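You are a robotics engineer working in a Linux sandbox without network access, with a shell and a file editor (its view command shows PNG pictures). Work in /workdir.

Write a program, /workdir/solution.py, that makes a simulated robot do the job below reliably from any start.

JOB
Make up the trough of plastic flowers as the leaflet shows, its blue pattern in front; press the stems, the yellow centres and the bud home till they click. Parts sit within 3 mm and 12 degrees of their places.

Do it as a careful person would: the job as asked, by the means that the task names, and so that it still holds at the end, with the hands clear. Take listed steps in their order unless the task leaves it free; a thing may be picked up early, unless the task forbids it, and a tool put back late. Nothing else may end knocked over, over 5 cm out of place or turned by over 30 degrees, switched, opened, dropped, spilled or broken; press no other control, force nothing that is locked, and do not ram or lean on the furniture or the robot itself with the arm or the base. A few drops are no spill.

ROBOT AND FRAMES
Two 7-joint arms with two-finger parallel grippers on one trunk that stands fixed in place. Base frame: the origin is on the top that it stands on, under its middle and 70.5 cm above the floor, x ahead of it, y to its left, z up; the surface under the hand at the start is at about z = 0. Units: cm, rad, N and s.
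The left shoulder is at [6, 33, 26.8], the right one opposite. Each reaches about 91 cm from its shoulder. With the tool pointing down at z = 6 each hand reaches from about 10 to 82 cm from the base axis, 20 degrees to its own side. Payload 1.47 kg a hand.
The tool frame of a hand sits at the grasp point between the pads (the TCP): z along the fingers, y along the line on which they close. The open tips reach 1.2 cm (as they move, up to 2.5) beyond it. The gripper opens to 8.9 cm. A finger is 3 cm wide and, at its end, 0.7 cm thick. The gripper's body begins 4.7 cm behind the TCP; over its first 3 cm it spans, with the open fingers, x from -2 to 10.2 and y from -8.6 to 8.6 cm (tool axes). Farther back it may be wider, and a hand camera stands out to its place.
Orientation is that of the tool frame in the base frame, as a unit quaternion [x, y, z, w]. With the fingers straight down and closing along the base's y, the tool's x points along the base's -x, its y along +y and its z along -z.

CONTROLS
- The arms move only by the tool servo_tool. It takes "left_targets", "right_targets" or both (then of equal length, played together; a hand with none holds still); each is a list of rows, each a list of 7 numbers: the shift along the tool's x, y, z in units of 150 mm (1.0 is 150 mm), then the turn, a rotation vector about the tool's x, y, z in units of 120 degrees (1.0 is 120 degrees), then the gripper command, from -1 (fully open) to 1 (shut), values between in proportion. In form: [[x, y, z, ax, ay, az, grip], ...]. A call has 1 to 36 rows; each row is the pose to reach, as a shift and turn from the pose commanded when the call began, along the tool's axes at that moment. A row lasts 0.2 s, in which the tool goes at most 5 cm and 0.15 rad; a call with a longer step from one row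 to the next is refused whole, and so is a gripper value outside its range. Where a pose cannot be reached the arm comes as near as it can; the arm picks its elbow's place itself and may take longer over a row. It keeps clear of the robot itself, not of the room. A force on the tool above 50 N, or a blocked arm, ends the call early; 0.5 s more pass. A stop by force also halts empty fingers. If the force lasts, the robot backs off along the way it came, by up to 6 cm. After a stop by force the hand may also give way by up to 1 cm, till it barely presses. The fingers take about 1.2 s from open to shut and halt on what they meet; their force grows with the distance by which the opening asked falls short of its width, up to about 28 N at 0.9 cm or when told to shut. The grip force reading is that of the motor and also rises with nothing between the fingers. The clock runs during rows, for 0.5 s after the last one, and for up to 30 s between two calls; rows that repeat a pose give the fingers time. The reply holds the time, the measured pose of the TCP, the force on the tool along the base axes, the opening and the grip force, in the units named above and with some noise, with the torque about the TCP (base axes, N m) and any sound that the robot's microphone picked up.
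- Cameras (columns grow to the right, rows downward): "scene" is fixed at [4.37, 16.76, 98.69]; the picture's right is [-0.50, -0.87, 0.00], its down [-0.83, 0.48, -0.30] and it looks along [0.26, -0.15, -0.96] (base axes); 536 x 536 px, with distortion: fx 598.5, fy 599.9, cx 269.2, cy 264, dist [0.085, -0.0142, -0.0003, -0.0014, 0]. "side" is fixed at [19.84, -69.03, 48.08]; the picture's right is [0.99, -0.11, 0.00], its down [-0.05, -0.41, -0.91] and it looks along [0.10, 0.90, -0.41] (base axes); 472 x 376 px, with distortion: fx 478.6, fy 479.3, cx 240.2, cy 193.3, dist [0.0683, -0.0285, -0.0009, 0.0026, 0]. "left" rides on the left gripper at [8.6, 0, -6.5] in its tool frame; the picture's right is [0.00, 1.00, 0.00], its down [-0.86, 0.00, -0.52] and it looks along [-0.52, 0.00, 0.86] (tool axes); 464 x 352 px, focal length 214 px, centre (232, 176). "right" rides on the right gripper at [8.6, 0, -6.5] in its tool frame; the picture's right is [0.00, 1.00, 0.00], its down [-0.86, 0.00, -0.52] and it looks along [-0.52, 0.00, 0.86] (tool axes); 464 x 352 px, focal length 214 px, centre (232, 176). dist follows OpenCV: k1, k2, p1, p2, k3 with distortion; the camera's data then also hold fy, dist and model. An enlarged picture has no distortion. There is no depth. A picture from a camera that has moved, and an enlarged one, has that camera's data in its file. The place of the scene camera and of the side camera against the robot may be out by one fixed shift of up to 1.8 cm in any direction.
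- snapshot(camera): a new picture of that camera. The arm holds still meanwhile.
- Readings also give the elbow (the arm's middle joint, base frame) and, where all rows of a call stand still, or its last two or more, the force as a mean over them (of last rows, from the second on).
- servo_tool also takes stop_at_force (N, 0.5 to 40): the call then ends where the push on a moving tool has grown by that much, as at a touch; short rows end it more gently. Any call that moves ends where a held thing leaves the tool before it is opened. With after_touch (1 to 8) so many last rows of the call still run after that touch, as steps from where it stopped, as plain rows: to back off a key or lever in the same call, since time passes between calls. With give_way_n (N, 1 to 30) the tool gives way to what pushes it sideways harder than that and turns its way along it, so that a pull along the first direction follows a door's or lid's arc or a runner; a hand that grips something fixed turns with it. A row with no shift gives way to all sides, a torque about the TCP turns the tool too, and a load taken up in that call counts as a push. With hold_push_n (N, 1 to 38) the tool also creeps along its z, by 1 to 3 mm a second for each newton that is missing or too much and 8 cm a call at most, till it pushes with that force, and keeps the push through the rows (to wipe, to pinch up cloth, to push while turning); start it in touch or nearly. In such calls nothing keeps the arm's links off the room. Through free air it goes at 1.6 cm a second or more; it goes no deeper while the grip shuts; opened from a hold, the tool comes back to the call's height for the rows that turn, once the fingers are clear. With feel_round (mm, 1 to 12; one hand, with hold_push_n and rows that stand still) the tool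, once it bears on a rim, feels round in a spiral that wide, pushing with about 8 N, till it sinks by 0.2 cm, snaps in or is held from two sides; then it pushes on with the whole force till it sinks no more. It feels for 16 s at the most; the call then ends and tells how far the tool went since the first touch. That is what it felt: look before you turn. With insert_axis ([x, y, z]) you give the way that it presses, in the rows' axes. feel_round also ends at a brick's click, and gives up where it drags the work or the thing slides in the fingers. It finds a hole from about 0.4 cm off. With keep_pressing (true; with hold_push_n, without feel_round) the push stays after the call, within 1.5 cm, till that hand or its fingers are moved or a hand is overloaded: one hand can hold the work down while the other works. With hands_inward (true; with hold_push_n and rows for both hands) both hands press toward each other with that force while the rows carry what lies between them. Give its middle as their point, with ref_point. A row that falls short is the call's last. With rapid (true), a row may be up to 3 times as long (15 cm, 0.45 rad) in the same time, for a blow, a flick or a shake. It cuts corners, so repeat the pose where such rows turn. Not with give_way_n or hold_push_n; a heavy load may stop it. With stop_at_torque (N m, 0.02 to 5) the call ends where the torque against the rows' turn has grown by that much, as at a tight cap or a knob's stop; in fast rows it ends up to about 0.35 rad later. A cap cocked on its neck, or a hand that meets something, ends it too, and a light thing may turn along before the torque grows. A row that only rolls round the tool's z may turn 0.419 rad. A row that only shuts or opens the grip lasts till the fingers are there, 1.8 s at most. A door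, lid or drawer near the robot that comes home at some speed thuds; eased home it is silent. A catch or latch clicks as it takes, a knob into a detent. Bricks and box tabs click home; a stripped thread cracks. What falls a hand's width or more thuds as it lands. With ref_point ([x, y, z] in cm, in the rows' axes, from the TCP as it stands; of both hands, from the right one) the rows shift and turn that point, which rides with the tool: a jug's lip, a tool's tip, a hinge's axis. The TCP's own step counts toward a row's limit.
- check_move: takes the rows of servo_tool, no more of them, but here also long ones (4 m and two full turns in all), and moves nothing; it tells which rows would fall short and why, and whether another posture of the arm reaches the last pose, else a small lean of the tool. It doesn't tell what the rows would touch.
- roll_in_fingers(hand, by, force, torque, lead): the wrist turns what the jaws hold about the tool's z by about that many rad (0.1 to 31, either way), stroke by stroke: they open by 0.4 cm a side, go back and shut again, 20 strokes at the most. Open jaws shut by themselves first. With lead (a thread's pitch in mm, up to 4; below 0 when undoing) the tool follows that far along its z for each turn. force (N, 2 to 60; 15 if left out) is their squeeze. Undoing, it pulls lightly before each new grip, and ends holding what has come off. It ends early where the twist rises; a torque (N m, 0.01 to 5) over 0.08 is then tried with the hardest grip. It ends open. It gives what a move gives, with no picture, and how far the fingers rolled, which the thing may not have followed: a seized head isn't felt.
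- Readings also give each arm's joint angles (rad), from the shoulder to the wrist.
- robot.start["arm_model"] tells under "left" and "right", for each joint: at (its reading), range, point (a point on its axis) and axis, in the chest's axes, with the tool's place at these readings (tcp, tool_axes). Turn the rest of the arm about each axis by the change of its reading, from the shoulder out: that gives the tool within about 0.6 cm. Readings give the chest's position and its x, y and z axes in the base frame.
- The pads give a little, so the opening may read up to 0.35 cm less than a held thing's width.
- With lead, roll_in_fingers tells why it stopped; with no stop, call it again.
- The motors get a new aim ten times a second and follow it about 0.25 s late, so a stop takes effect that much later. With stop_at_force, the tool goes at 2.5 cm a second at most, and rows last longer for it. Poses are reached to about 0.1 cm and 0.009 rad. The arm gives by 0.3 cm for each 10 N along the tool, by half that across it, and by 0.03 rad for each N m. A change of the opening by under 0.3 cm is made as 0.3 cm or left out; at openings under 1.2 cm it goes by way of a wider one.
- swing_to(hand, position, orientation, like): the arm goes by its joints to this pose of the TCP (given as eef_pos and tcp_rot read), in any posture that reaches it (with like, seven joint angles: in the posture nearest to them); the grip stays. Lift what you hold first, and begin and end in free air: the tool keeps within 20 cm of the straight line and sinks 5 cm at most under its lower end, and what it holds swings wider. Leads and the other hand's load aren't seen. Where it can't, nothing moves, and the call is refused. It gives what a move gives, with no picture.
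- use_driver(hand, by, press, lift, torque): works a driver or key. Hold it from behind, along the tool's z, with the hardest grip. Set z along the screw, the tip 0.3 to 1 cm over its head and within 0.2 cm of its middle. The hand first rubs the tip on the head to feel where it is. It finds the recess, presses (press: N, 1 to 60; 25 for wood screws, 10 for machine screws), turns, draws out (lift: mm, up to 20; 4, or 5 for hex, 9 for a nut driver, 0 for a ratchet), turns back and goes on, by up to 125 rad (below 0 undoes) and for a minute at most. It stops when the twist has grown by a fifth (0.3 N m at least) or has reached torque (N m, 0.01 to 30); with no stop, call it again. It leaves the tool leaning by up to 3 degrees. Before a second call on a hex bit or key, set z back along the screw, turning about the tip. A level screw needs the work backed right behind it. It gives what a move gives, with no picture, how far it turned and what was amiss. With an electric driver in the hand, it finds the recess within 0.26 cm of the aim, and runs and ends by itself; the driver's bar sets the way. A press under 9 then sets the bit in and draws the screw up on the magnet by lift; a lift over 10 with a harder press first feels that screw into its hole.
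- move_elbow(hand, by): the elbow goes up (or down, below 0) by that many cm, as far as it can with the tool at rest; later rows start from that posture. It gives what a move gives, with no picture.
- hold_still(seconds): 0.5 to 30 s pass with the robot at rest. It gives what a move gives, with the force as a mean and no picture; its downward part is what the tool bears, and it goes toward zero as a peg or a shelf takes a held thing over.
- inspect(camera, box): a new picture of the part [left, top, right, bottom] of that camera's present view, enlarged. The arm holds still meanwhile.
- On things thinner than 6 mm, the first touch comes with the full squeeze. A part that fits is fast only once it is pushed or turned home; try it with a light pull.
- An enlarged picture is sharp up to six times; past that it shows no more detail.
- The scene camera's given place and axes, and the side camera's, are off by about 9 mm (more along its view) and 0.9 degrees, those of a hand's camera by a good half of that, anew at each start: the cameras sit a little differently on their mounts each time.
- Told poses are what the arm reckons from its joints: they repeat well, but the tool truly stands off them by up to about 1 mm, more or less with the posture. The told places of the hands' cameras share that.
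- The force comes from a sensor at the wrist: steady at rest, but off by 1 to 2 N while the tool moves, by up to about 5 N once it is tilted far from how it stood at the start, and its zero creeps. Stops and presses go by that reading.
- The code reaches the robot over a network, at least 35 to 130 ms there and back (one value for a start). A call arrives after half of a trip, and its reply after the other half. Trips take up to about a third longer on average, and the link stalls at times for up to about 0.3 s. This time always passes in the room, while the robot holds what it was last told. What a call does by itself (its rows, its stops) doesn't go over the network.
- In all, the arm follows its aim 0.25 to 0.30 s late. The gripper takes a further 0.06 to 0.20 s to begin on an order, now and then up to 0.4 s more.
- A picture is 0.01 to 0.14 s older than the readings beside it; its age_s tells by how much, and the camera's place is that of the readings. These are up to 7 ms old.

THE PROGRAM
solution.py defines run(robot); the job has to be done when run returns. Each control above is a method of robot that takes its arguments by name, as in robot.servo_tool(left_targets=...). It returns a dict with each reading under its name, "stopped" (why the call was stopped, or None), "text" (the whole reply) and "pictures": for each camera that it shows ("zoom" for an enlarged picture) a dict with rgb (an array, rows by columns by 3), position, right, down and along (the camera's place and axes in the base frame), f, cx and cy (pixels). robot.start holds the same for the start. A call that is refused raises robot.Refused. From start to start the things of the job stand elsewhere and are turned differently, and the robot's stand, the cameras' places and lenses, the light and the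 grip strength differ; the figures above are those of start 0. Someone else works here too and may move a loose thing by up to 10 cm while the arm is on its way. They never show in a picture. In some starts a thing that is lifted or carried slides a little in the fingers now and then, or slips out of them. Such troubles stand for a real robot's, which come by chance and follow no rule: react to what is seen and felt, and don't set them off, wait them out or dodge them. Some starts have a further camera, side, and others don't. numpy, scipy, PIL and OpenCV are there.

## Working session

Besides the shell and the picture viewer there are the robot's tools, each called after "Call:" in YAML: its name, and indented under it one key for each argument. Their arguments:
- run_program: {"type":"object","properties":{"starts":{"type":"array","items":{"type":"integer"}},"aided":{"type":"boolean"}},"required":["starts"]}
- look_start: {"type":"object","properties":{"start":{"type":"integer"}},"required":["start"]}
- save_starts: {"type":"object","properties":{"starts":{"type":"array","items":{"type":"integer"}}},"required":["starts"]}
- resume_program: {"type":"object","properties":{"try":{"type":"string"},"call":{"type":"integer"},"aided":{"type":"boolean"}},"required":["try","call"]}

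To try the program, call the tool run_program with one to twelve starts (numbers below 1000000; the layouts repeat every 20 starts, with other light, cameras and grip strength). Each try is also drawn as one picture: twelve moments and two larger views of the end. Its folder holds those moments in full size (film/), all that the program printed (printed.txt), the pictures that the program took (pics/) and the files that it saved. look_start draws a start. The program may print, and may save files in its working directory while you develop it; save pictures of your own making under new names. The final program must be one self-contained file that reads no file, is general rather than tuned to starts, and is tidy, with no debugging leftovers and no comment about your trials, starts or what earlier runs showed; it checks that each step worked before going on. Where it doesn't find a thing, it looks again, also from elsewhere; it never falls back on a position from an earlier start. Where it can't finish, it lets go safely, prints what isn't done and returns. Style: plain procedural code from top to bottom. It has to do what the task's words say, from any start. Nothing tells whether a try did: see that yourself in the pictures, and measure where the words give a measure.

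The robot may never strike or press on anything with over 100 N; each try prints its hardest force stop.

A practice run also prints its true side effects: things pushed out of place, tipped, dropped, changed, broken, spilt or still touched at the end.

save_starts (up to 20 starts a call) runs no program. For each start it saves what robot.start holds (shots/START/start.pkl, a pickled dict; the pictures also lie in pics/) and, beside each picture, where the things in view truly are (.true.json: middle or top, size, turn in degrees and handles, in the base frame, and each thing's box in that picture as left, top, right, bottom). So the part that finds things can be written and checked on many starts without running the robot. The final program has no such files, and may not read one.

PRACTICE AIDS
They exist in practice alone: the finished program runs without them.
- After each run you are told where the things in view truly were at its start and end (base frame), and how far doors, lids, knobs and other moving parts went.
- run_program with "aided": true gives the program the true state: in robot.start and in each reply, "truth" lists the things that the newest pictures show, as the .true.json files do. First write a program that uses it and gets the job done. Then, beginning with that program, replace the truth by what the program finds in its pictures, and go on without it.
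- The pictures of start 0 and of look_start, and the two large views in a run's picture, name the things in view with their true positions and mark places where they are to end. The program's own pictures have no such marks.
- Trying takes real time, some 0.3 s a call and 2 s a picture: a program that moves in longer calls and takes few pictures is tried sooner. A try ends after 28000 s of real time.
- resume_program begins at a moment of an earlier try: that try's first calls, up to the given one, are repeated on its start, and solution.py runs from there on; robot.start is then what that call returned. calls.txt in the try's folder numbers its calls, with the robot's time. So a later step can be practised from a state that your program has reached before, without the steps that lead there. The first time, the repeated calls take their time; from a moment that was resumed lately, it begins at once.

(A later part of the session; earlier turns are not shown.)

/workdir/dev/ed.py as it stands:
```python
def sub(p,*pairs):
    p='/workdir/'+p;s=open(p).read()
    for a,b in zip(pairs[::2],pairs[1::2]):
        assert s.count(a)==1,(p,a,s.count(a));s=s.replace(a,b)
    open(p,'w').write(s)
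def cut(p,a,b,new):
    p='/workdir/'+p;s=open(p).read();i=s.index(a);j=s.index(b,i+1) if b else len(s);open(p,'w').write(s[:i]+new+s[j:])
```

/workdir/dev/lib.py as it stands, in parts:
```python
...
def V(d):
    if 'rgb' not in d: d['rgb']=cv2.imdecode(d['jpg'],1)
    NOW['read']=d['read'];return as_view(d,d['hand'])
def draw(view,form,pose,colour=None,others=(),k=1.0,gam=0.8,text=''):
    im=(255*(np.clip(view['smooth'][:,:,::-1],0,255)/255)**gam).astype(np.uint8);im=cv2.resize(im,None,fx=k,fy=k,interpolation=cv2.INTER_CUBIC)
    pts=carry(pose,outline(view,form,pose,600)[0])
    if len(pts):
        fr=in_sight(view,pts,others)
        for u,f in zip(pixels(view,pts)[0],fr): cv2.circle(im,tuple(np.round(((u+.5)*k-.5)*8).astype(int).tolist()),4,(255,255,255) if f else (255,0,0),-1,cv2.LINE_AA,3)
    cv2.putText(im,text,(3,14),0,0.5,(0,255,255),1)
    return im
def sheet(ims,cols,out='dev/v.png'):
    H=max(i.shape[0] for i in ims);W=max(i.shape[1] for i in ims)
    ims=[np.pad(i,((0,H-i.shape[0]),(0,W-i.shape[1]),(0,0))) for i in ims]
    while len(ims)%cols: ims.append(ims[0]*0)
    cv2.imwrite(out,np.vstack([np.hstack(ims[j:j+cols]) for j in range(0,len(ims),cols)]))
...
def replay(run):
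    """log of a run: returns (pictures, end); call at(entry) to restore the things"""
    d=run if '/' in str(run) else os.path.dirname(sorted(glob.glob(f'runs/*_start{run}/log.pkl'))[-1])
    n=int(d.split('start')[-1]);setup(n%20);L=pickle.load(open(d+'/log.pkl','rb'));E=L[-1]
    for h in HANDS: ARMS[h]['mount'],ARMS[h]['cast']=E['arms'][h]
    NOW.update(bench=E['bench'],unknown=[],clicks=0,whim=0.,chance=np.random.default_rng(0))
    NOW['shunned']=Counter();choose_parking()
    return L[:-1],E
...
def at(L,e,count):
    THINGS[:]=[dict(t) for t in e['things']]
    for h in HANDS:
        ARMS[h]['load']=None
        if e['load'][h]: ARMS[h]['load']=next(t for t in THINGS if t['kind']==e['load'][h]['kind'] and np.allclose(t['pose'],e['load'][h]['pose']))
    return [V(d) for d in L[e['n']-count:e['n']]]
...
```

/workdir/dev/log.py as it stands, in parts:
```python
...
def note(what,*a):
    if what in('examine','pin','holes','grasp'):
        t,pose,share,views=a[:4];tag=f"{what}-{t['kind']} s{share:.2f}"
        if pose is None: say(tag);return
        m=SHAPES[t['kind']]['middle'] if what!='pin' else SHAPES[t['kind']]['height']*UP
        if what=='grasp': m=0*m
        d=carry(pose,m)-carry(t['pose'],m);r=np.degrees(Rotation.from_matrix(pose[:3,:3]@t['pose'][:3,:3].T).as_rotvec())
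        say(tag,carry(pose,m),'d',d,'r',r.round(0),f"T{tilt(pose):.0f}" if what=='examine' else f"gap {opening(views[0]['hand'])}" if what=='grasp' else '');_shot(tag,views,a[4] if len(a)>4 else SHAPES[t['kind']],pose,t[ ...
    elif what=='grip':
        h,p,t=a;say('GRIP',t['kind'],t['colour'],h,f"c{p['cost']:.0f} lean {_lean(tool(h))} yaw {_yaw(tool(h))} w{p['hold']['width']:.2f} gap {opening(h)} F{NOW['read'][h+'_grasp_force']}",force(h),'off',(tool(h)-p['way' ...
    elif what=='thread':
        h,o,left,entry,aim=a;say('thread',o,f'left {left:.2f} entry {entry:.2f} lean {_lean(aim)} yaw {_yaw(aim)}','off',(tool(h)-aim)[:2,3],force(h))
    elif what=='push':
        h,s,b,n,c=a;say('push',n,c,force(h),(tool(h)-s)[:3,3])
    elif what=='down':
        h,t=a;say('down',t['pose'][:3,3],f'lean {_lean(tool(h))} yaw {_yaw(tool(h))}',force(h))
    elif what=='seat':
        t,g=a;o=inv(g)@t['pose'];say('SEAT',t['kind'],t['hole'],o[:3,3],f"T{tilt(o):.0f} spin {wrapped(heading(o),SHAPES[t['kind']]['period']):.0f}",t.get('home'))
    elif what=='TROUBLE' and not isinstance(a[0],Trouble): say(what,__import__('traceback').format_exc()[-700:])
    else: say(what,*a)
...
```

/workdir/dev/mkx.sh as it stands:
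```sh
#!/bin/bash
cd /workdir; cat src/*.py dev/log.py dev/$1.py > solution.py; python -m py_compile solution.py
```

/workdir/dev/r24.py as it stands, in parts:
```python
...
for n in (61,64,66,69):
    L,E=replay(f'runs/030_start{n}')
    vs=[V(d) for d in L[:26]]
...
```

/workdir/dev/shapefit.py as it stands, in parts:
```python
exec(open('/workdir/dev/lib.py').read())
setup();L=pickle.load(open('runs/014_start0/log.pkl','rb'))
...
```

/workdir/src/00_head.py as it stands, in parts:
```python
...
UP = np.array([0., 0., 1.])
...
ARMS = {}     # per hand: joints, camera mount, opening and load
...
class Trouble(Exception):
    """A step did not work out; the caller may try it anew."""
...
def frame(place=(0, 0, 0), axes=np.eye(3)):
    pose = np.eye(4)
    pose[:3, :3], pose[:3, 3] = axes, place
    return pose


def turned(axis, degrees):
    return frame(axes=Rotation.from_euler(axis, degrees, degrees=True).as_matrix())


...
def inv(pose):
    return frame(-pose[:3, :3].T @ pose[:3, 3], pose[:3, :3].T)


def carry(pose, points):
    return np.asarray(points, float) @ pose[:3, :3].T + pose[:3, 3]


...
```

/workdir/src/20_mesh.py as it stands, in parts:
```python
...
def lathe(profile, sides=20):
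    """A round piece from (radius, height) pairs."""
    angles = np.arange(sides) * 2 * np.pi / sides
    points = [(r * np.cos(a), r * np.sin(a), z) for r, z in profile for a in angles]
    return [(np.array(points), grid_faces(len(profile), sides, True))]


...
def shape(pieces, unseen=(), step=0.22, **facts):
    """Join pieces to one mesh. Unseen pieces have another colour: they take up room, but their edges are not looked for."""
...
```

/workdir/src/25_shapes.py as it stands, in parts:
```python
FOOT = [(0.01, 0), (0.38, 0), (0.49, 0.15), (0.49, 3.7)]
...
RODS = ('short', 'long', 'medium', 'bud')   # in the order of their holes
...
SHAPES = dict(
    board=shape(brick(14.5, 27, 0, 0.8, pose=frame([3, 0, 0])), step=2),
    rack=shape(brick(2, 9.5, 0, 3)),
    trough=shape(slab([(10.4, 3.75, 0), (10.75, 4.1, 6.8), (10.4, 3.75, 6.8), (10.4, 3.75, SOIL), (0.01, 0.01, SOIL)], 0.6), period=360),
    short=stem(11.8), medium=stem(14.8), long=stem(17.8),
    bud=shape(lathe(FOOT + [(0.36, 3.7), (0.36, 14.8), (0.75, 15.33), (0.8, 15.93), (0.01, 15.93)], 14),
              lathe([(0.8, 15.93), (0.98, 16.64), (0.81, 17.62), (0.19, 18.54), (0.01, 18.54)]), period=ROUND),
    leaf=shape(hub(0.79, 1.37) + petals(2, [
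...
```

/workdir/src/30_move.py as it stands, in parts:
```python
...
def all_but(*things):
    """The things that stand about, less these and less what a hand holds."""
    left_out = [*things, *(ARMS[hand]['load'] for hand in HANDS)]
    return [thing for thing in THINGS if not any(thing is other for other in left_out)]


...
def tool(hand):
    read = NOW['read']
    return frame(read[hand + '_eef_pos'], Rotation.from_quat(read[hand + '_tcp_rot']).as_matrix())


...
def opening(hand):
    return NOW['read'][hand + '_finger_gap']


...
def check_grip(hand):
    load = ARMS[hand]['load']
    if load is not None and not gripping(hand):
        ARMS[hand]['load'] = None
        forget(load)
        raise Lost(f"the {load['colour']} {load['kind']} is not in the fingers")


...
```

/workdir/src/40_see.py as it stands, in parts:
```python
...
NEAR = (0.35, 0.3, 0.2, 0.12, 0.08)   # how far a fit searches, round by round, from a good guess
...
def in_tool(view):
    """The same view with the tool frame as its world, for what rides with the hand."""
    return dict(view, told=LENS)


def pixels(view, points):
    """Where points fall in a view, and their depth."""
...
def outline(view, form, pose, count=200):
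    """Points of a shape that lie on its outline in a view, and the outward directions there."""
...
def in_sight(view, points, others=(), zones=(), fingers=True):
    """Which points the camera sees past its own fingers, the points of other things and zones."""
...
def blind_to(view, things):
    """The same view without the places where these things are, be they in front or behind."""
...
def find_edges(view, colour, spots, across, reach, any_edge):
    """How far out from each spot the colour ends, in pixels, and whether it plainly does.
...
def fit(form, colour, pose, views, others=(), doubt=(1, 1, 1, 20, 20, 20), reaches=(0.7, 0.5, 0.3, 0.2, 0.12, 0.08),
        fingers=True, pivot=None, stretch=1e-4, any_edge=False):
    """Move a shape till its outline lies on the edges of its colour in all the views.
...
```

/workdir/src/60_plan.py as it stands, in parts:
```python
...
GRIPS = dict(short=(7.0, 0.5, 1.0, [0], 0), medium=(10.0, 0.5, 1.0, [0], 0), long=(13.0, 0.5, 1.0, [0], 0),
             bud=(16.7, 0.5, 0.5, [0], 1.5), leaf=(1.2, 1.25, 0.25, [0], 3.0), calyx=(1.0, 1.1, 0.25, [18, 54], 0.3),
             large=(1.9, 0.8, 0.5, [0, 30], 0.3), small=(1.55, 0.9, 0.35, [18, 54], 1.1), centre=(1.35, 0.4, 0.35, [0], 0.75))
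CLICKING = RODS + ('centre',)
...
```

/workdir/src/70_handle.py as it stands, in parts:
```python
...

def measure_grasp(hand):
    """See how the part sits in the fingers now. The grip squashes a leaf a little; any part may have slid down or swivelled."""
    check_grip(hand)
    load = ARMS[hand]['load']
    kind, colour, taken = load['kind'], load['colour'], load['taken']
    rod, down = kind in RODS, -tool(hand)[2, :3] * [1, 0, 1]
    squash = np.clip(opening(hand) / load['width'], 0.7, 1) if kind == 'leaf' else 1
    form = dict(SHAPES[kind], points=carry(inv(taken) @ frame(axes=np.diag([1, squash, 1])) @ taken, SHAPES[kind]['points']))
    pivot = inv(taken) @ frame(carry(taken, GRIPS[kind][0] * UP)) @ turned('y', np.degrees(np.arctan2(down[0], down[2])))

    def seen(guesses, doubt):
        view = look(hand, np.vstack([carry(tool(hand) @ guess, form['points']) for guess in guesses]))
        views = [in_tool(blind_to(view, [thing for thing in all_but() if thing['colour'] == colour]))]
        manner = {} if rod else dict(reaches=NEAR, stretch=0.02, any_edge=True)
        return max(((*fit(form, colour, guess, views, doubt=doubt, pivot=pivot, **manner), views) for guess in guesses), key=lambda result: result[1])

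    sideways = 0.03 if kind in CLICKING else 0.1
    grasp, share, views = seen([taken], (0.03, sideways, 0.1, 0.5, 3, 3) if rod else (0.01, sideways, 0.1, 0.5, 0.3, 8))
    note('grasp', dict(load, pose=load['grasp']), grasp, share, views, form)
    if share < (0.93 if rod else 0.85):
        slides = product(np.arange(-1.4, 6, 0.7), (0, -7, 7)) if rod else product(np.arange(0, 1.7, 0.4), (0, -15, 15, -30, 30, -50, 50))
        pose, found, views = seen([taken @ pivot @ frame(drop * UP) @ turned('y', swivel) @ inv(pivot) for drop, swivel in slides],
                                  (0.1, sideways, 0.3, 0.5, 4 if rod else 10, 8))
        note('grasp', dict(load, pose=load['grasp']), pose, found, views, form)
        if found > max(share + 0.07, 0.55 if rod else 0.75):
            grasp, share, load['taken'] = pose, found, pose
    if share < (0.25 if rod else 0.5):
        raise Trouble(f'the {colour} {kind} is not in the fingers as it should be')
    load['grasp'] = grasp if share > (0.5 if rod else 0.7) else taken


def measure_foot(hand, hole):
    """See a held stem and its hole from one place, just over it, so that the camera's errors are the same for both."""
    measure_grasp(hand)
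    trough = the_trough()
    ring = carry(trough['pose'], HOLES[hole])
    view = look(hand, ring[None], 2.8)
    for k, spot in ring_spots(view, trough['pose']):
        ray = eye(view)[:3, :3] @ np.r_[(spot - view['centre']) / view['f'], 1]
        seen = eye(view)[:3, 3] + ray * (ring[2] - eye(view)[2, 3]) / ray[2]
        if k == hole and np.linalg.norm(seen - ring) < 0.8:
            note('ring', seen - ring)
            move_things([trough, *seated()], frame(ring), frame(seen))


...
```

```bash
cd /workdir; export OMP_NUM_THREADS=1 OPENBLAS_NUM_THREADS=1; python - <<'E'
exec(open('dev/ed.py').read())
cut('src/70_handle.py','def measure_grasp(hand):','def measure_foot(hand, hole):','''def measure_grasp(hand):
    """See how the part sits in the fingers now. The grip squashes a leaf a little; any part may have slid down or swivelled."""
    check_grip(hand)
    load = ARMS[hand]['load']
    kind, colour, taken = load['kind'], load['colour'], load['taken']
    rod, down = kind in RODS, -tool(hand)[2, :3] * [1, 0, 1]
    squash = np.clip(opening(hand) / load['width'], 0.7, 1) if kind == 'leaf' else 1
    form = dict(SHAPES[kind], points=carry(inv(taken) @ frame(axes=np.diag([1, squash, 1])) @ taken, SHAPES[kind]['points']))
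    pivot = inv(taken) @ frame(carry(taken, GRIPS[kind][0] * UP)) @ turned('y', np.degrees(np.arctan2(down[0], down[2])))
    manner = {} if rod else dict(stretch=0.02, any_edge=True)

    def seen(guesses, doubt):
        """The best fit, its share of the outline that is in sight, and its share of all the outline."""
        view = look(hand, np.vstack([carry(tool(hand) @ guess, form['points']) for guess in guesses]))
        blind, fits = in_tool(blind_to(view, [thing for thing in all_but() if thing['colour'] == colour])), []
        for guess in guesses:
            # A stem's swivel shows at its foot alone.
            foot = not rod or in_sight(blind, carry(guess, form['points'][form['points'][:, 2] == 0])).mean() > 0.7
            pose, share = fit(form, colour, guess, [blind], doubt=np.multiply(doubt, [1, 1, 1, 1, 1 if foot else 0.03, 1]), pivot=pivot,
                              reaches=(0.7, 0.5) * rod + NEAR[rod:], **manner)
            fits.append((pose, share, fit(form, colour, pose, [in_tool(view)], doubt=[0.001] * 6, reaches=NEAR[-2:], **manner)[1]))
        best = max(fits, key=lambda result: result[2])
        note('grasp', dict(load, pose=load['grasp']), best[0], best[1], [blind], form, best[2])
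        return best

    sideways = 0.03 if kind in CLICKING else 0.1
    grasp, share, whole = seen([taken], (0.03, sideways, 0.1, 0.5, 3, 3) if rod else (0.01, sideways, 0.1, 0.5, 0.3, 8))
    if share < (0.93 if rod else 0.85):
        drops = np.arange(-1.4, 6, 0.7) if kind in RODS[:3] else np.arange(0, 0.9 if rod else 1.7, 0.4)
        slides = product(drops, (0, -7, 7) if rod else (0, -15, 15, -30, 30, -50, 50))
        other = seen([taken @ pivot @ frame(drop * UP) @ turned('y', swivel) @ inv(pivot) for drop, swivel in slides],
                     (0.1, sideways, 0.3, 0.5, 4 if rod else 10, 8))
        if other[2] > whole + 0.07 and other[1] > (0.55 if rod else 0.75):
            grasp, share, load['taken'] = other[0], other[1], other[0]
    if share < (0.25 if rod else 0.5):
        raise Trouble(f'the {colour} {kind} is not in the fingers as it should be')
    load['grasp'] = grasp if share > (0.5 if rod else 0.7) else taken
    if rod:
        load['taken'] = load['grasp']


''')
sub('src/25_shapes.py',"""    bud=shape(lathe(FOOT + [(0.36, 3.7), (0.36, 14.8), (0.75, 15.33), (0.8, 15.93), (0.01, 15.93)], 14),
              lathe([(0.8, 15.93), (0.98, 16.64),""","""    bud=shape(lathe(FOOT + [(0.36, 3.7), (0.36, 14.8), (0.75, 15.33)], 14),
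              lathe([(0.75, 15.33), (0.8, 15.93), (0.98, 16.64),""")
sub('dev/log.py',"""tag=f"{what}-{t['kind']} s{share:.2f}\"""","""tag=f"{what}-{t['kind']} s{share:.2f}"+(f" w{a[5]:.2f}" if len(a)>5 else '')""")
E
cat > dev/r26.py <<'E'
from lib import *
import re
kinds=sys.argv[1].split(',')
ims=[]
for n in sys.argv[2:]:
    L,E=replay(f'runs/030_start{n}');print('==',n)
    ev=E['views'];state={}
    for k,e in enumerate(ev):
        if not e['tag'].startswith('grasp') or e['tag'].split()[0][6:] not in kinds: continue
        if k and ev[k-1]['time']==e['time'] and ev[k-1]['tag'].startswith('grasp'): continue
        two=k+1<len(ev) and ev[k+1]['time']==e['time'] and ev[k+1]['tag'].startswith('grasp')
        v=at(L,e,1);h=v[0]['hand'];pics=[v[0],V(L[ev[k+1]['n']-1]) if two else v[0]]
        ld=ARMS[h]['load'];key=(ld['kind'],tuple(ld['pose'][:3,3].round(2)))
        if key in state: ld.update(state[key])
        look=lambda *a,**k:pics.pop(0);out=[]
        def note(w,t,pose,share,views,form,whole): out.append(f's{share:.2f} w{whole:.2f} {pose[:3,3].round(2)}');globals()['last']=(views[0],form)
        old=ld['grasp'][:3,3].copy()
        try: measure_grasp(h)
        except Trouble as x: out.append(str(x))
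        state[key]=dict(grasp=ld['grasp'],taken=ld['taken'])
        print(round(e['time']),ld['kind'],'was',e['tag'].split()[1],e['pose'][:3,3].round(2),'|',' '.join(out),'=> d',(ld['grasp'][:3,3]-old).round(2))
        ims.append(cv2.resize(draw(last[0],last[1],ld['grasp'],text=f"{n} {e['time']:.0f}"),(348,264)))
sheet(ims[:20],5)
E
python dev/r26.py bud 60 61 62 63 64 65 66 67 68 69 70 71
```

```text
== 60Traceback (most recent call last):
  File "/workdir/dev/r26.py", line 18, in <module>
    try: measure_grasp(h)
         ~~~~~~~~~~~~~^^^
  File "70_handle", line 167, in measure_grasp
  File "70_handle", line 154, in seen
  File "40_see", line 78, in look
KeyError: 'settled'
```

```bash
cd /workdir; export OMP_NUM_THREADS=1 OPENBLAS_NUM_THREADS=1; sed -i "1s/.*/exec(open('\/workdir\/dev\/lib.py').read())/" dev/r26.py; python dev/r26.py bud 60 61 62 63 64 65 66 67 68 69 70 71
```

```text
== 60
2070 bud was s0.81 [-0.01 -0.06 18.14] | s0.99 w0.98 [-0.03 -0.06 18.14] => d [ 0.01 -0.04 -0.03]
2089 bud was s0.71 [ 0.24 -0.03 18.15] | s0.89 w0.88 [-0.02 -0.02 18.15] s0.98 w0.91 [-2.05 -0.07 18.18] => d [0.   0.04 0.  ]
== 61
2809 bud was s0.86 [ 0.13 -0.01 18.25] | s0.98 w0.99 [ 0.1  -0.01 18.24] => d [ 0.02  0.   -0.  ]
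2826 bud was s0.67 [ 0.85 -0.   18.23] | s0.98 w0.90 [ 0.1  -0.01 18.27] => d [0.01 0.01 0.02]
2907 bud was s0.64 [-0.51  0.23 18.38] | s0.90 w0.88 [ 0.09  0.33 18.2 ] s1.00 w0.86 [-2.03  0.13 18.37] => d [-0.01  0.34 -0.07]
== 62
2158 bud was s0.79 [ 0.09 -0.   18.07] | s1.00 w0.99 [ 0.08 -0.01 18.06] => d [ 0.    0.01 -0.12]
2177 bud was s0.70 [ 0.11  0.05 18.09] | s0.95 w0.90 [ 0.09  0.04 18.06] => d [0.01 0.05 0.  ]
== 63
2131 bud was s0.79 [ 0.12 -0.01 18.2 ] | s0.98 w0.99 [ 0.09 -0.01 18.18] => d [ 0.03  0.06 -0.04]
2150 bud was s0.72 [ 0.58  0.   18.18] | s0.93 w0.87 [ 0.1   0.03 18.19] s0.98 w0.91 [-1.97 -0.06 18.3 ] => d [0.01 0.04 0.01]
2322 bud was s0.79 [-0.59  0.33 18.17] | s0.99 w0.83 [ 0.09  0.32 18.12] => d [-0.01  0.29 -0.07]
2500 bud was s0.71 [-1.29  0.78 18.06] | s0.98 w0.82 [ 0.06  0.79 18.01] => d [-0.02  0.47 -0.11]
2693 bud was s0.73 [-3.01  1.54 17.82] | s0.64 w0.61 [-0.1   1.76 17.87] s0.86 w0.87 [-2.6   1.63 17.97] => d [-2.66  0.84 -0.04]
== 64
3201 bud was s0.78 [-0.05 -0.02 18.13] | s0.98 w0.98 [-0.06 -0.02 18.13] => d [ 0.    0.04 -0.04]
3218 bud was s0.78 [-0.06 -0.02 18.12] | s0.99 w0.99 [-0.06 -0.02 18.11] => d [-0.   -0.   -0.02]
== 65
2449 bud was s0.80 [ 0.05  0.04 18.21] | s1.00 w1.00 [ 0.    0.04 18.2 ] => d [ 0.02 -0.08 -0.02]
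2471 bud was s0.75 [ 0.12  0.08 18.21] | s0.98 w0.95 [ 0.01  0.06 18.2 ] => d [ 0.01  0.02 -0.01]
== 66
2322 bud was s0.78 [ 0.02  0.1  18.16] | s0.99 w0.99 [ 0.02  0.1  18.16] => d [-0.01  0.01 -0.04]
2339 bud was s0.82 [-0.02  0.09 18.19] | s0.99 w0.99 [-0.    0.08 18.19] => d [-0.02 -0.02  0.03]
== 67
2249 bud was s0.87 [ 0.09  0.02 18.14] | s0.95 w0.94 [-0.03  0.02 18.15] => d [ 0.    0.04 -0.02]
2266 bud was s0.78 [ 0.37  0.1  18.2 ] | s0.96 w0.83 [-0.01  0.09 18.21] => d [0.02 0.06 0.06]
2348 bud was s0.72 [-1.41  1.28 18.02] | s0.86 w0.78 [-0.01  1.31 18.02] s0.92 w0.85 [-1.92  1.24 17.88] => d [-1.9   1.15 -0.33]
2540 bud was s0.74 [-3.59  1.99 17.56] | s0.68 w0.58 [-1.92  2.15 17.61] s0.98 w0.99 [-3.22  2.1  17.16] => d [-1.31  0.86 -0.72]
== 68
2137 bud was s0.81 [ 0.09 -0.02 18.23] | s0.99 w0.99 [ 0.07 -0.02 18.23] => d [ 0.01 -0.01 -0.01]
2154 bud was s0.67 [-1.14 -1.02 18.07] | s0.98 w0.95 [ 0.05 -1.21 18.08] => d [-0.02 -1.19 -0.15]
== 69
2747 bud was s0.87 [ 0.03  0.14 18.22] | s0.99 w0.97 [-0.06  0.14 18.23] => d [-0.    0.03  0.01]
2769 bud was s0.82 [ 0.    0.11 18.21] | s1.00 w0.97 [-0.05  0.11 18.21] => d [ 0.01 -0.02 -0.01]
2846 bud was s0.81 [ 0.72 -0.15 18.19] | s0.95 w0.92 [-0.04 -0.09 18.25] => d [ 0.01 -0.21  0.03]
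3014 bud was s0.69 [ 0.36 -0.6  18.25] | s0.91 w0.74 [-0.02 -0.46 18.28] s0.98 w0.97 [ 2.18 -0.67 17.97] => d [ 2.22 -0.57 -0.28]
3188 bud was s0.11 [-0.2   0.1  18.21] | s0.00 w0.05 [ 2.18 -0.67 17.97] s0.00 w0.19 [ 0.15 -0.67 18.11] the green bud is not in the fingers as it should be => d [0. 0. 0.]
3301 bud was s0.07 [-0.1   0.1  18.22] | s0.04 w0.00 [ 2.18 -0.71 17.98] s0.05 w0.05 [ 0.19 -0.61 18.59] the green bud is not in the fingers as it should be => d [0. 0. 0.]
3406 bud was s0.10 [-0.46  0.01 18.39] | s0.00 w0.00 [ 2.18 -0.67 17.97] s0.00 w0.00 [ 2.18 -0.67 17.97] the green bud is not in the fingers as it should be => d [0. 0. 0.]
3517 bud was s0.55 [-3.99  1.82 17.56] | s0.00 w0.00 [ 2.18 -0.67 17.97] s0.48 w0.24 [ 3.85  1.32 16.76] the green bud is not in the fingers as it should be => d [0. 0. 0.]
== 70
2410 bud was s0.81 [ 0.02 -0.18 18.25] | s0.98 w0.98 [-0.01 -0.17 18.25] => d [ 0.01 -0.07  0.03]
2430 bud was s0.77 [-0.88 -0.13 18.3 ] | s1.00 w0.86 [-0.   -0.09 18.26] => d [0.01 0.08 0.01]
2513 bud was s0.77 [ 0.52  0.31 18.25] | s0.92 w0.85 [ 0.    0.33 18.28] s0.96 w0.89 [-2.02  0.44 18.26] => d [0.   0.42 0.02]
2708 bud was s0.78 [ 0.74  1.78 18.08] | s0.88 w0.86 [ 0.07  1.78 18.14] s0.91 w0.87 [-1.72  1.66 18.16] => d [ 0.07  1.45 -0.14]
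2898 bud was s0.32 [-0.28  0.24 18.25] | s0.98 w0.88 [ 0.13  2.38 18.06] => d [ 0.06  0.61 -0.08]
3083 bud was s0.60 [ 5.14  2.28 16.9 ] | s0.88 w0.88 [ 0.11  2.26 18.07] s0.90 w0.92 [ 2.04  2.28 17.87] => d [-0.03 -0.13  0.01]
3268 bud was s0.78 [ 5.78  2.43 16.66] | s0.59 w0.63 [ 0.15  2.4  18.02] s0.79 w0.82 [ 0.1   2.26 18.06] => d [-0.    0.   -0.01]
3448 bud was s0.06 [ 6.21  2.22 16.51] | s0.20 w0.19 [ 0.61  3.66 17.72] s0.31 w0.30 [-1.76  2.99 17.53] the green bud is not in the fingers as it should be => d [0. 0. 0.]
== 71
1934 bud was s0.81 [ 0.   -0.02 18.33] | s0.99 w0.98 [-0.08 -0.02 18.33] => d [ 0.02 -0.04  0.06]
1950 bud was s0.62 [-0.59 -0.1  18.38] | s0.87 w0.89 [-0.08 -0.05 18.38] s0.92 w0.92 [-0.17 -0.05 18.51] => d [-0.   -0.03  0.06]
2038 bud was s0.83 [ 0.74  0.58 18.28] | s0.90 w0.88 [-0.07  0.46 18.38] s0.92 w0.92 [ 0.08  0.5  18.18] => d [ 0.01  0.51 -0.  ]70_handle:158: RuntimeWarning: Mean of empty slice.
numpy/_core/_methods.py:144: RuntimeWarning: invalid value encountered in scalar divide
  ret = ret.dtype.type(ret / rcount)
```

```bash
cd /workdir; export OMP_NUM_THREADS=1 OPENBLAS_NUM_THREADS=1; sed -i "s/form\['points'\]\[:, 2\] == 0\]/form['points'][:, 2] < 0.1]/" src/70_handle.py; (python dev/r26.py short,medium,long 60 61 62 63 64 65 66 67 68 69 70 71 > /tmp/a.txt &  python dev/r26.py bud 60 61 62 63 64 65 66 67 68 69 70 71 | cut -c1-170 | awk 'NR%1==0' | grep -v "^==" | awk '{print $1,$0}' | sed 's/^[0-9]* //; s/was.*|//' | head -48; wait); grep -E "w0.[0-8]|not in|s.*s.*s.*w.*w" /tmp/a.txt | cut -c1-190 | head -40; wc -l /tmp/a.txt
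```

```text
2070 bud  s0.98 w0.98 [-0.01 -0.06 18.15] => d [ 0.02 -0.04 -0.02]
2089 bud  s0.90 w0.89 [-0.01 -0.03 18.15] s0.98 w0.91 [-2.05 -0.07 18.19] => d [0.   0.04 0.01]
2809 bud  s0.98 w0.98 [ 0.13 -0.01 18.25] => d [0.06 0.   0.01]
2826 bud  s0.99 w0.93 [ 0.14 -0.01 18.28] => d [0.01 0.   0.03]
2907 bud  s0.88 w0.86 [ 0.12  0.34 18.21] s1.00 w0.84 [-1.93  0.12 18.27] => d [-0.01  0.35 -0.07]
2158 bud  s0.99 w0.99 [ 0.09 -0.01 18.06] => d [ 0.01  0.01 -0.11]
2177 bud  s0.95 w0.89 [ 0.1   0.04 18.06] => d [0.01 0.05 0.  ]
2131 bud  s0.98 w0.99 [ 0.12 -0.01 18.19] => d [ 0.07  0.05 -0.03]
2150 bud  s0.93 w0.88 [ 0.13  0.03 18.2 ] s0.99 w0.91 [-1.9  -0.06 18.24] => d [0.01 0.04 0.  ]
2322 bud  s0.99 w0.82 [ 0.12  0.32 18.13] => d [-0.01  0.29 -0.07]
2500 bud  s0.97 w0.82 [ 0.1   0.79 18.02] => d [-0.02  0.47 -0.11]
2693 bud  s0.77 w0.77 [-2.09  1.59 17.88] s0.99 w0.99 [-3.17  1.56 17.77] => d [-3.27  0.77 -0.25]
3201 bud  s0.98 w0.98 [-0.06 -0.02 18.13] => d [ 0.    0.04 -0.04]
3218 bud  s0.99 w0.99 [-0.06 -0.02 18.11] => d [-0.   -0.   -0.02]
2449 bud  s1.00 w1.00 [ 0.05  0.04 18.21] => d [ 0.07 -0.08 -0.01]
2471 bud  s0.98 w0.94 [ 0.05  0.07 18.21] => d [ 0.    0.03 -0.  ]
2322 bud  s0.99 w0.98 [ 0.02  0.1  18.16] => d [-0.01  0.01 -0.04]
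2339 bud  s0.99 w0.99 [-0.02  0.09 18.18] => d [-0.04 -0.02  0.02]
2249 bud  s0.96 w0.98 [ 0.09  0.03 18.14] => d [ 0.12  0.04 -0.03]
2266 bud  s0.95 w0.81 [ 0.1   0.09 18.2 ] => d [0.01 0.06 0.05]
2348 bud  s0.87 w0.77 [ 0.1   1.31 18.  ] s0.94 w0.86 [-1.81  1.26 17.89] => d [-1.91  1.17 -0.31]
2540 bud  s0.98 w1.00 [-3.21  2.12 17.26] => d [-1.4   0.86 -0.62]
2137 bud  s0.99 w0.99 [ 0.09 -0.02 18.23] => d [ 0.02 -0.01 -0.01]
2154 bud  s0.97 w0.95 [ 0.06 -1.2  18.08] => d [-0.03 -1.18 -0.15]
2747 bud  s0.99 w0.99 [ 0.03  0.14 18.22] => d [0.09 0.03 0.  ]
2769 bud  s1.00 w0.96 [ 0.02  0.11 18.22] => d [-0.01 -0.03 -0.01]
2846 bud  s0.95 w0.88 [ 0.5  -0.14 18.22] => d [ 0.48 -0.25  0.  ]
3014 bud  s0.95 w0.95 [ 1.64 -0.64 18.11] => d [ 1.14 -0.49 -0.11]
3188 bud  s0.00 w0.04 [ 1.64 -0.64 18.11] s0.00 w0.10 [-0.39 -0.64 18.59] the green bud is not in the fingers as it should be => d [0. 0. 0
3301 bud  s0.00 w0.00 [ 1.64 -0.64 18.11] s0.06 w0.07 [-0.09 -0.54 18.28] the green bud is not in the fingers as it should be => d [0. 0. 0
3406 bud  s0.00 w0.00 [ 1.64 -0.64 18.11] s0.00 w0.00 [ 1.64 -0.64 18.11] the green bud is not in the fingers as it should be => d [0. 0. 0
3517 bud  s0.00 w0.00 [ 1.64 -0.64 18.11] s0.00 w0.04 [ 1.65 -0.64 18.51] the green bud is not in the fingers as it should be => d [0. 0. 0
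2410 bud  s0.98 w0.98 [ 0.06 -0.18 18.25] => d [ 0.08 -0.07  0.03]
2430 bud  s0.95 w0.81 [ 0.07 -0.09 18.25] => d [0.01 0.08 0.  ]
2513 bud  s0.93 w0.86 [ 0.07  0.32 18.27] => d [-0.    0.41  0.02]
2708 bud  s0.87 w0.88 [ 0.13  1.78 18.14] s0.92 w0.85 [-1.66  1.66 18.15] => d [ 0.06  1.46 -0.13]
2898 bud  s0.97 w0.89 [ 0.22  2.35 18.08] => d [ 0.09  0.57 -0.06]
3083 bud  s0.90 w0.89 [ 0.65  2.28 18.04] s0.95 w0.95 [ 2.64  2.33 17.77] => d [ 0.43 -0.07 -0.04]
3268 bud  s0.86 w0.83 [ 1.86  2.4  17.89] s0.87 w0.82 [ 2.75  2.46 17.74] => d [ 1.21  0.11 -0.15]
3448 bud  s0.30 w0.26 [-1.24  3.55 17.68] s0.27 w0.35 [-2.07  3.24 18.09] => d [0. 0. 0.]
1934 bud  s0.98 w0.97 [ 0.   -0.02 18.33] => d [ 0.1  -0.04  0.06]
1950 bud  s0.89 w0.88 [-0.   -0.05 18.39] s0.89 w0.90 [-0.09 -0.05 18.51] => d [-0.   -0.03  0.06]
2038 bud  s0.99 w0.99 [ 0.76  0.58 18.3 ] => d [ 0.76  0.62 -0.1 ]
568 short was s0.94 [-0.02  0.02  7.92] | s0.93 w0.79 [-0.04  0.03  7.96] => d [0.01 0.04 0.03]
584 short was s0.45 [-0.04 -0.01  7.93] | s0.53 w0.54 [-0.06 -0.    7.98] s0.42 w0.58 [ 1.01 -0.03  6.16] => d [-0.02 -0.03  0.02]
645 medium was s0.94 [ 0.07 -0.01 10.97] | s0.94 w0.86 [ 0.07 -0.01 10.97] => d [ 0.08 -0.01  0.  ]
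662 medium was s0.86 [-0.07 -0.01 11.  ] | s0.87 w0.81 [-0.07 -0.01 11.  ] s0.81 w0.81 [ 0.16 -0.02 10.52] => d [-0.13 -0.    0.03]
726 short was s0.62 [ 0.04 -0.    8.02] | s0.60 w0.62 [0.06 0.   7.98] s0.90 w0.91 [ 0.2  -0.01  7.74] => d [ 0.14 -0.03 -0.22]
893 long was s0.82 [ 0.01  0.05 13.92] | s0.79 w0.76 [-0.07  0.05 13.94] s0.91 w0.85 [ 0.34  0.04 13.5 ] => d [ 0.35  0.09 -0.42]
847 medium was s0.75 [-0.08  0.03 11.09] | s0.79 w0.70 [-0.07  0.03 11.07] s0.74 w0.79 [ 0.29  0.04 10.35] => d [ 0.31  0.   -0.7 ]
901 long was s0.89 [ 0.    0.06 13.97] | s0.88 w0.85 [-0.    0.06 13.95] s0.88 w0.86 [ 0.19  0.06 13.48] => d [-0.02  0.05 -0.01]
925 long was s0.61 [-0.02  0.   13.96] | s0.65 w0.67 [-0.02  0.01 13.95] s0.58 w0.62 [ 0.47  0.18 12.8 ] => d [-0.01 -0.05 -0.  ]
452 short was s0.85 [0.05 0.04 8.05] | s0.90 w0.79 [0.06 0.05 8.05] s0.88 w0.82 [0.   0.05 8.07] => d [0.05 0.02 0.  ]
474 short was s0.79 [ 0.06 -0.04  8.04] | s0.81 w0.82 [ 0.04 -0.03  8.08] s0.93 w0.93 [0.6  0.06 7.11] => d [ 0.54  0.02 -0.93]
531 medium was s0.87 [ 0.03  0.04 11.05] | s0.87 w0.80 [ 0.02  0.05 11.07] s0.87 w0.83 [ 0.05  0.04 10.98] => d [0.   0.02 0.01]
547 medium was s0.81 [-0.03  0.   11.07] | s0.82 w0.79 [-0.01  0.   11.06] s0.76 w0.79 [-0.44 -0.08 11.51] => d [-0.03 -0.04 -0.01]
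604 long was s0.79 [-0.14  0.04 13.96] | s0.84 w0.78 [-0.14  0.04 13.96] s0.84 w0.82 [ 0.1   0.09 13.33] => d [-0.02 -0.    0.02]
629 long was s0.70 [-0.13 -0.07 13.92] | s0.71 w0.64 [-0.14 -0.06 13.95] s0.76 w0.66 [ 0.18 -0.03 13.19] => d [ 0.01 -0.1  -0.01]
469 short was s0.79 [ 2.43 -0.04  7.8 ] | s0.78 w0.62 [ 2.55 -0.05  7.68] s0.80 w0.63 [ 2.57 -0.05  7.74] => d [ 0.01 -0.02  0.01]
486 short was s0.93 [ 2.4  -0.01  7.92] | s0.88 w0.88 [ 2.47 -0.02  7.76] s0.91 w0.95 [ 2.42 -0.01  7.9 ] => d [-0.08  0.03  0.09]
1591 long was s0.92 [-0.12 -0.08 13.88] | s0.89 w0.89 [-0.13 -0.08 13.9 ] s0.90 w0.91 [ 0.01 -0.06 13.76] => d [-0.06 -0.06 -0.03]
470 short was s0.66 [-0.07  0.01  8.  ] | s0.63 w0.66 [-0.07  0.01  8.  ] s0.50 w0.51 [-0.06 -0.06  7.97] => d [-0.04 -0.02  0.02]
556 medium was s0.95 [-0.09  0.01 11.05] | s0.93 w0.93 [-0.08  0.01 11.03] s0.96 w0.95 [-0.07  0.01 11.01] => d [-0.03  0.03  0.04]
624 long was s0.75 [-0.04 -0.   13.92] | s0.75 w0.74 [-0.05 -0.01 13.93] s0.84 w0.83 [ 0.55  0.02 12.54] => d [ 0.56  0.03 -1.39]
639 long was s0.81 [-0.05  0.   13.97] | s0.85 w0.79 [ 0.51  0.   12.55] s0.86 w0.78 [ 0.62  0.01 12.3 ] => d [-0.04 -0.01  0.01]
497 short was s0.92 [0.02 0.01 7.92] | s0.92 w0.87 [-0.04  0.01  8.02] s0.96 w0.92 [ 0.77 -0.04  6.56] => d [-0.03  0.02  0.02]
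596 medium was s0.86 [ 0.14  0.   11.05] | s0.85 w0.87 [ 0.13  0.   11.07] s0.85 w0.89 [ 0.11 -0.   11.05] => d [ 0.08 -0.02  0.  ]
665 long was s0.79 [ 0.12  0.02 14.05] | s0.79 w0.81 [ 0.12  0.02 14.04] s0.85 w0.83 [ 0.83  0.02 13.08] => d [ 0.02 -0.03  0.  ]
550 short was s0.91 [0.05 0.05 8.05] | s0.92 w0.91 [0.07 0.04 8.02] s0.89 w0.91 [0.56 0.   7.24] => d [ 0.03  0.04 -0.02]
637 medium was s0.85 [-0.04  0.03 10.99] | s0.83 w0.85 [-0.03  0.03 10.97] s0.84 w0.82 [ 0.12  0.04 10.7 ] => d [-0.06  0.05  0.02]
696 long was s0.87 [ 0.12  0.04 13.94] | s0.88 w0.85 [ 0.12  0.04 13.94] s0.89 w0.93 [ 0.19  0.05 13.67] => d [ 0.13  0.07 -0.28]
719 long was s0.64 [ 0.1  -0.02 13.97] | s0.63 w0.66 [ 0.19 -0.01 13.69] s0.77 w0.81 [ 0.48 -0.05 13.06] => d [ 0.28 -0.09 -0.61]
556 short was s0.84 [-0.04 -0.01  8.01] | s0.83 w0.83 [ 0.05 -0.01  7.87] s0.74 w0.68 [-0.25  0.02  6.33] => d [ 0.02 -0.03 -0.05]
614 medium was s0.88 [-0.05  0.06 11.02] | s0.89 w0.89 [-0.04  0.06 11.01] s0.85 w0.84 [ 0.    0.07 10.97] => d [-0.07  0.07  0.01]
635 medium was s0.72 [-0.03 -0.02 11.01] | s0.72 w0.71 [-0.03 -0.02 11.02] s0.72 w0.71 [ 0.13 -0.02 10.7 ] => d [ 0.01 -0.08  0.01]
698 long was s0.64 [-0.1   0.08 14.02] | s0.58 w0.58 [ 0.   0.1 14. ] s0.54 w0.53 [-1.   -0.04 15.17] => d [-0.    0.11 -0.01]
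722 long was s0.89 [-0.07 -0.01 14.05] | s0.85 w0.87 [-0.07 -0.02 14.05] s0.86 w0.86 [-0.77 -0.02 14.09] => d [-0.07 -0.12  0.05]
538 short was s0.79 [0.07 0.01 8.  ] | s0.79 w0.78 [0.06 0.   8.02] s0.83 w0.85 [-0.17  0.    6.88] => d [ 0.03 -0.02  0.02]
559 short was s0.50 [ 0.04 -0.02  8.03] | s0.55 w0.52 [ 0.04 -0.02  8.04] s0.72 w0.74 [ 0.68 -0.05  6.33] => d [ 0.62 -0.05 -1.69]
720 long was s0.85 [ 0.03  0.02 14.  ] | s0.86 w0.86 [ 0.03  0.02 14.  ] s0.84 w0.83 [ 0.37  0.06 13.3 ] => d [ 0.03  0.01 -0.01]
492 short was s0.94 [-0.1  -0.01  7.96] | s0.93 w0.87 [-0.08 -0.02  7.93] => d [-0.03  0.01 -0.01]
513 short was s0.90 [-0.09 -0.01  7.96] | s0.89 w0.90 [-0.09 -0.    7.97] s0.98 w0.99 [-0.08  0.01  7.92] => d [ 0.    0.03 -0.01]
84 /tmp/a.txt
```

```bash
cd /workdir; export OMP_NUM_THREADS=1 OPENBLAS_NUM_THREADS=1; grep -n -E "==|^(584|474|624|559|719|847|893|470) " /tmp/a.txt | cut -c1-40 | tr '\n' ';'; cat > dev/r27.py <<'E'
exec(open('/workdir/dev/lib.py').read())
ims=[]
for a in sys.argv[1:]:
    n,t=a.split(':');L,E=replay(f'runs/030_start{n}')
    e=[e for e in E['views'] if e['tag'].startswith('grasp') and abs(e['time']-float(t))<1][0]
    v=at(L,e,1)[0];h=v['hand'];ld=ARMS[h]['load'];form=SHAPES[ld['kind']]
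    b=in_tool(blind_to(v,[t for t in all_but() if t['colour']=='green']));pose=e['pose']
    im=(255*(np.clip(v['smooth'][:,:,::-1],0,255)/255)**.7).astype(np.uint8);k=1.6;im=cv2.resize(im,None,fx=k,fy=k,interpolation=cv2.INTER_CUBIC)
    p,ac=outline(b,form,pose);P=carry(pose,p);fr=in_sight(b,P);sp,d=pixels(b,P);size=d/b['f']
    gap,plain=find_edges(b,'green',sp,ac,int(np.clip(0.2/size.mean(),2,70)),False)
    for u,f,g,pl,s,w in zip(sp,fr,gap,plain,size,ac):
        c=(255,0,0) if not f else (0,0,255) if not pl else (255,255,255) if abs(g)*s<.04+s else (0,255,255)
        cv2.circle(im,tuple(np.round(((u+.5)*k-.5)*8).astype(int).tolist()),8,c,-1,cv2.LINE_AA,3)
    cv2.putText(im,a+' '+e['tag'],(3,14),0,0.5,(0,255,255),1);ims.append(im[:,170:570])
sheet(ims,4)
E

```

```text
1:== 60;3:584 short was s0.45 [-0.04 -0.01  7.93;8:== 61;13:893 long was s0.82 [ 0.01  0.05 13.92;15:== 62;19:847 medium was s0.75 [-0.08  0.03 11.;22:== 63;24:474 short was s0.79 [ 0.06 -0.04  8.0;29:== 64;36:== 65;38:470 short was s0.66 [-0.07  0.01  8. ;41:624 long was s0.75 [-0.04 -0.   13.92;43:== 66;50:== 67;56:719 long was s0.64 [ 0.1  -0.02 13.97;57:== 68;64:== 69;66:559 short was s0.50 [ 0.04 -0.02  8.0;71:== 70;78:== 71;
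```

```bash
cd /workdir; export OMP_NUM_THREADS=1 OPENBLAS_NUM_THREADS=1; python dev/r27.py 60:584 61:893 62:847 63:474 65:470 65:624 67:719 69:559
```

```text
(no output)
```

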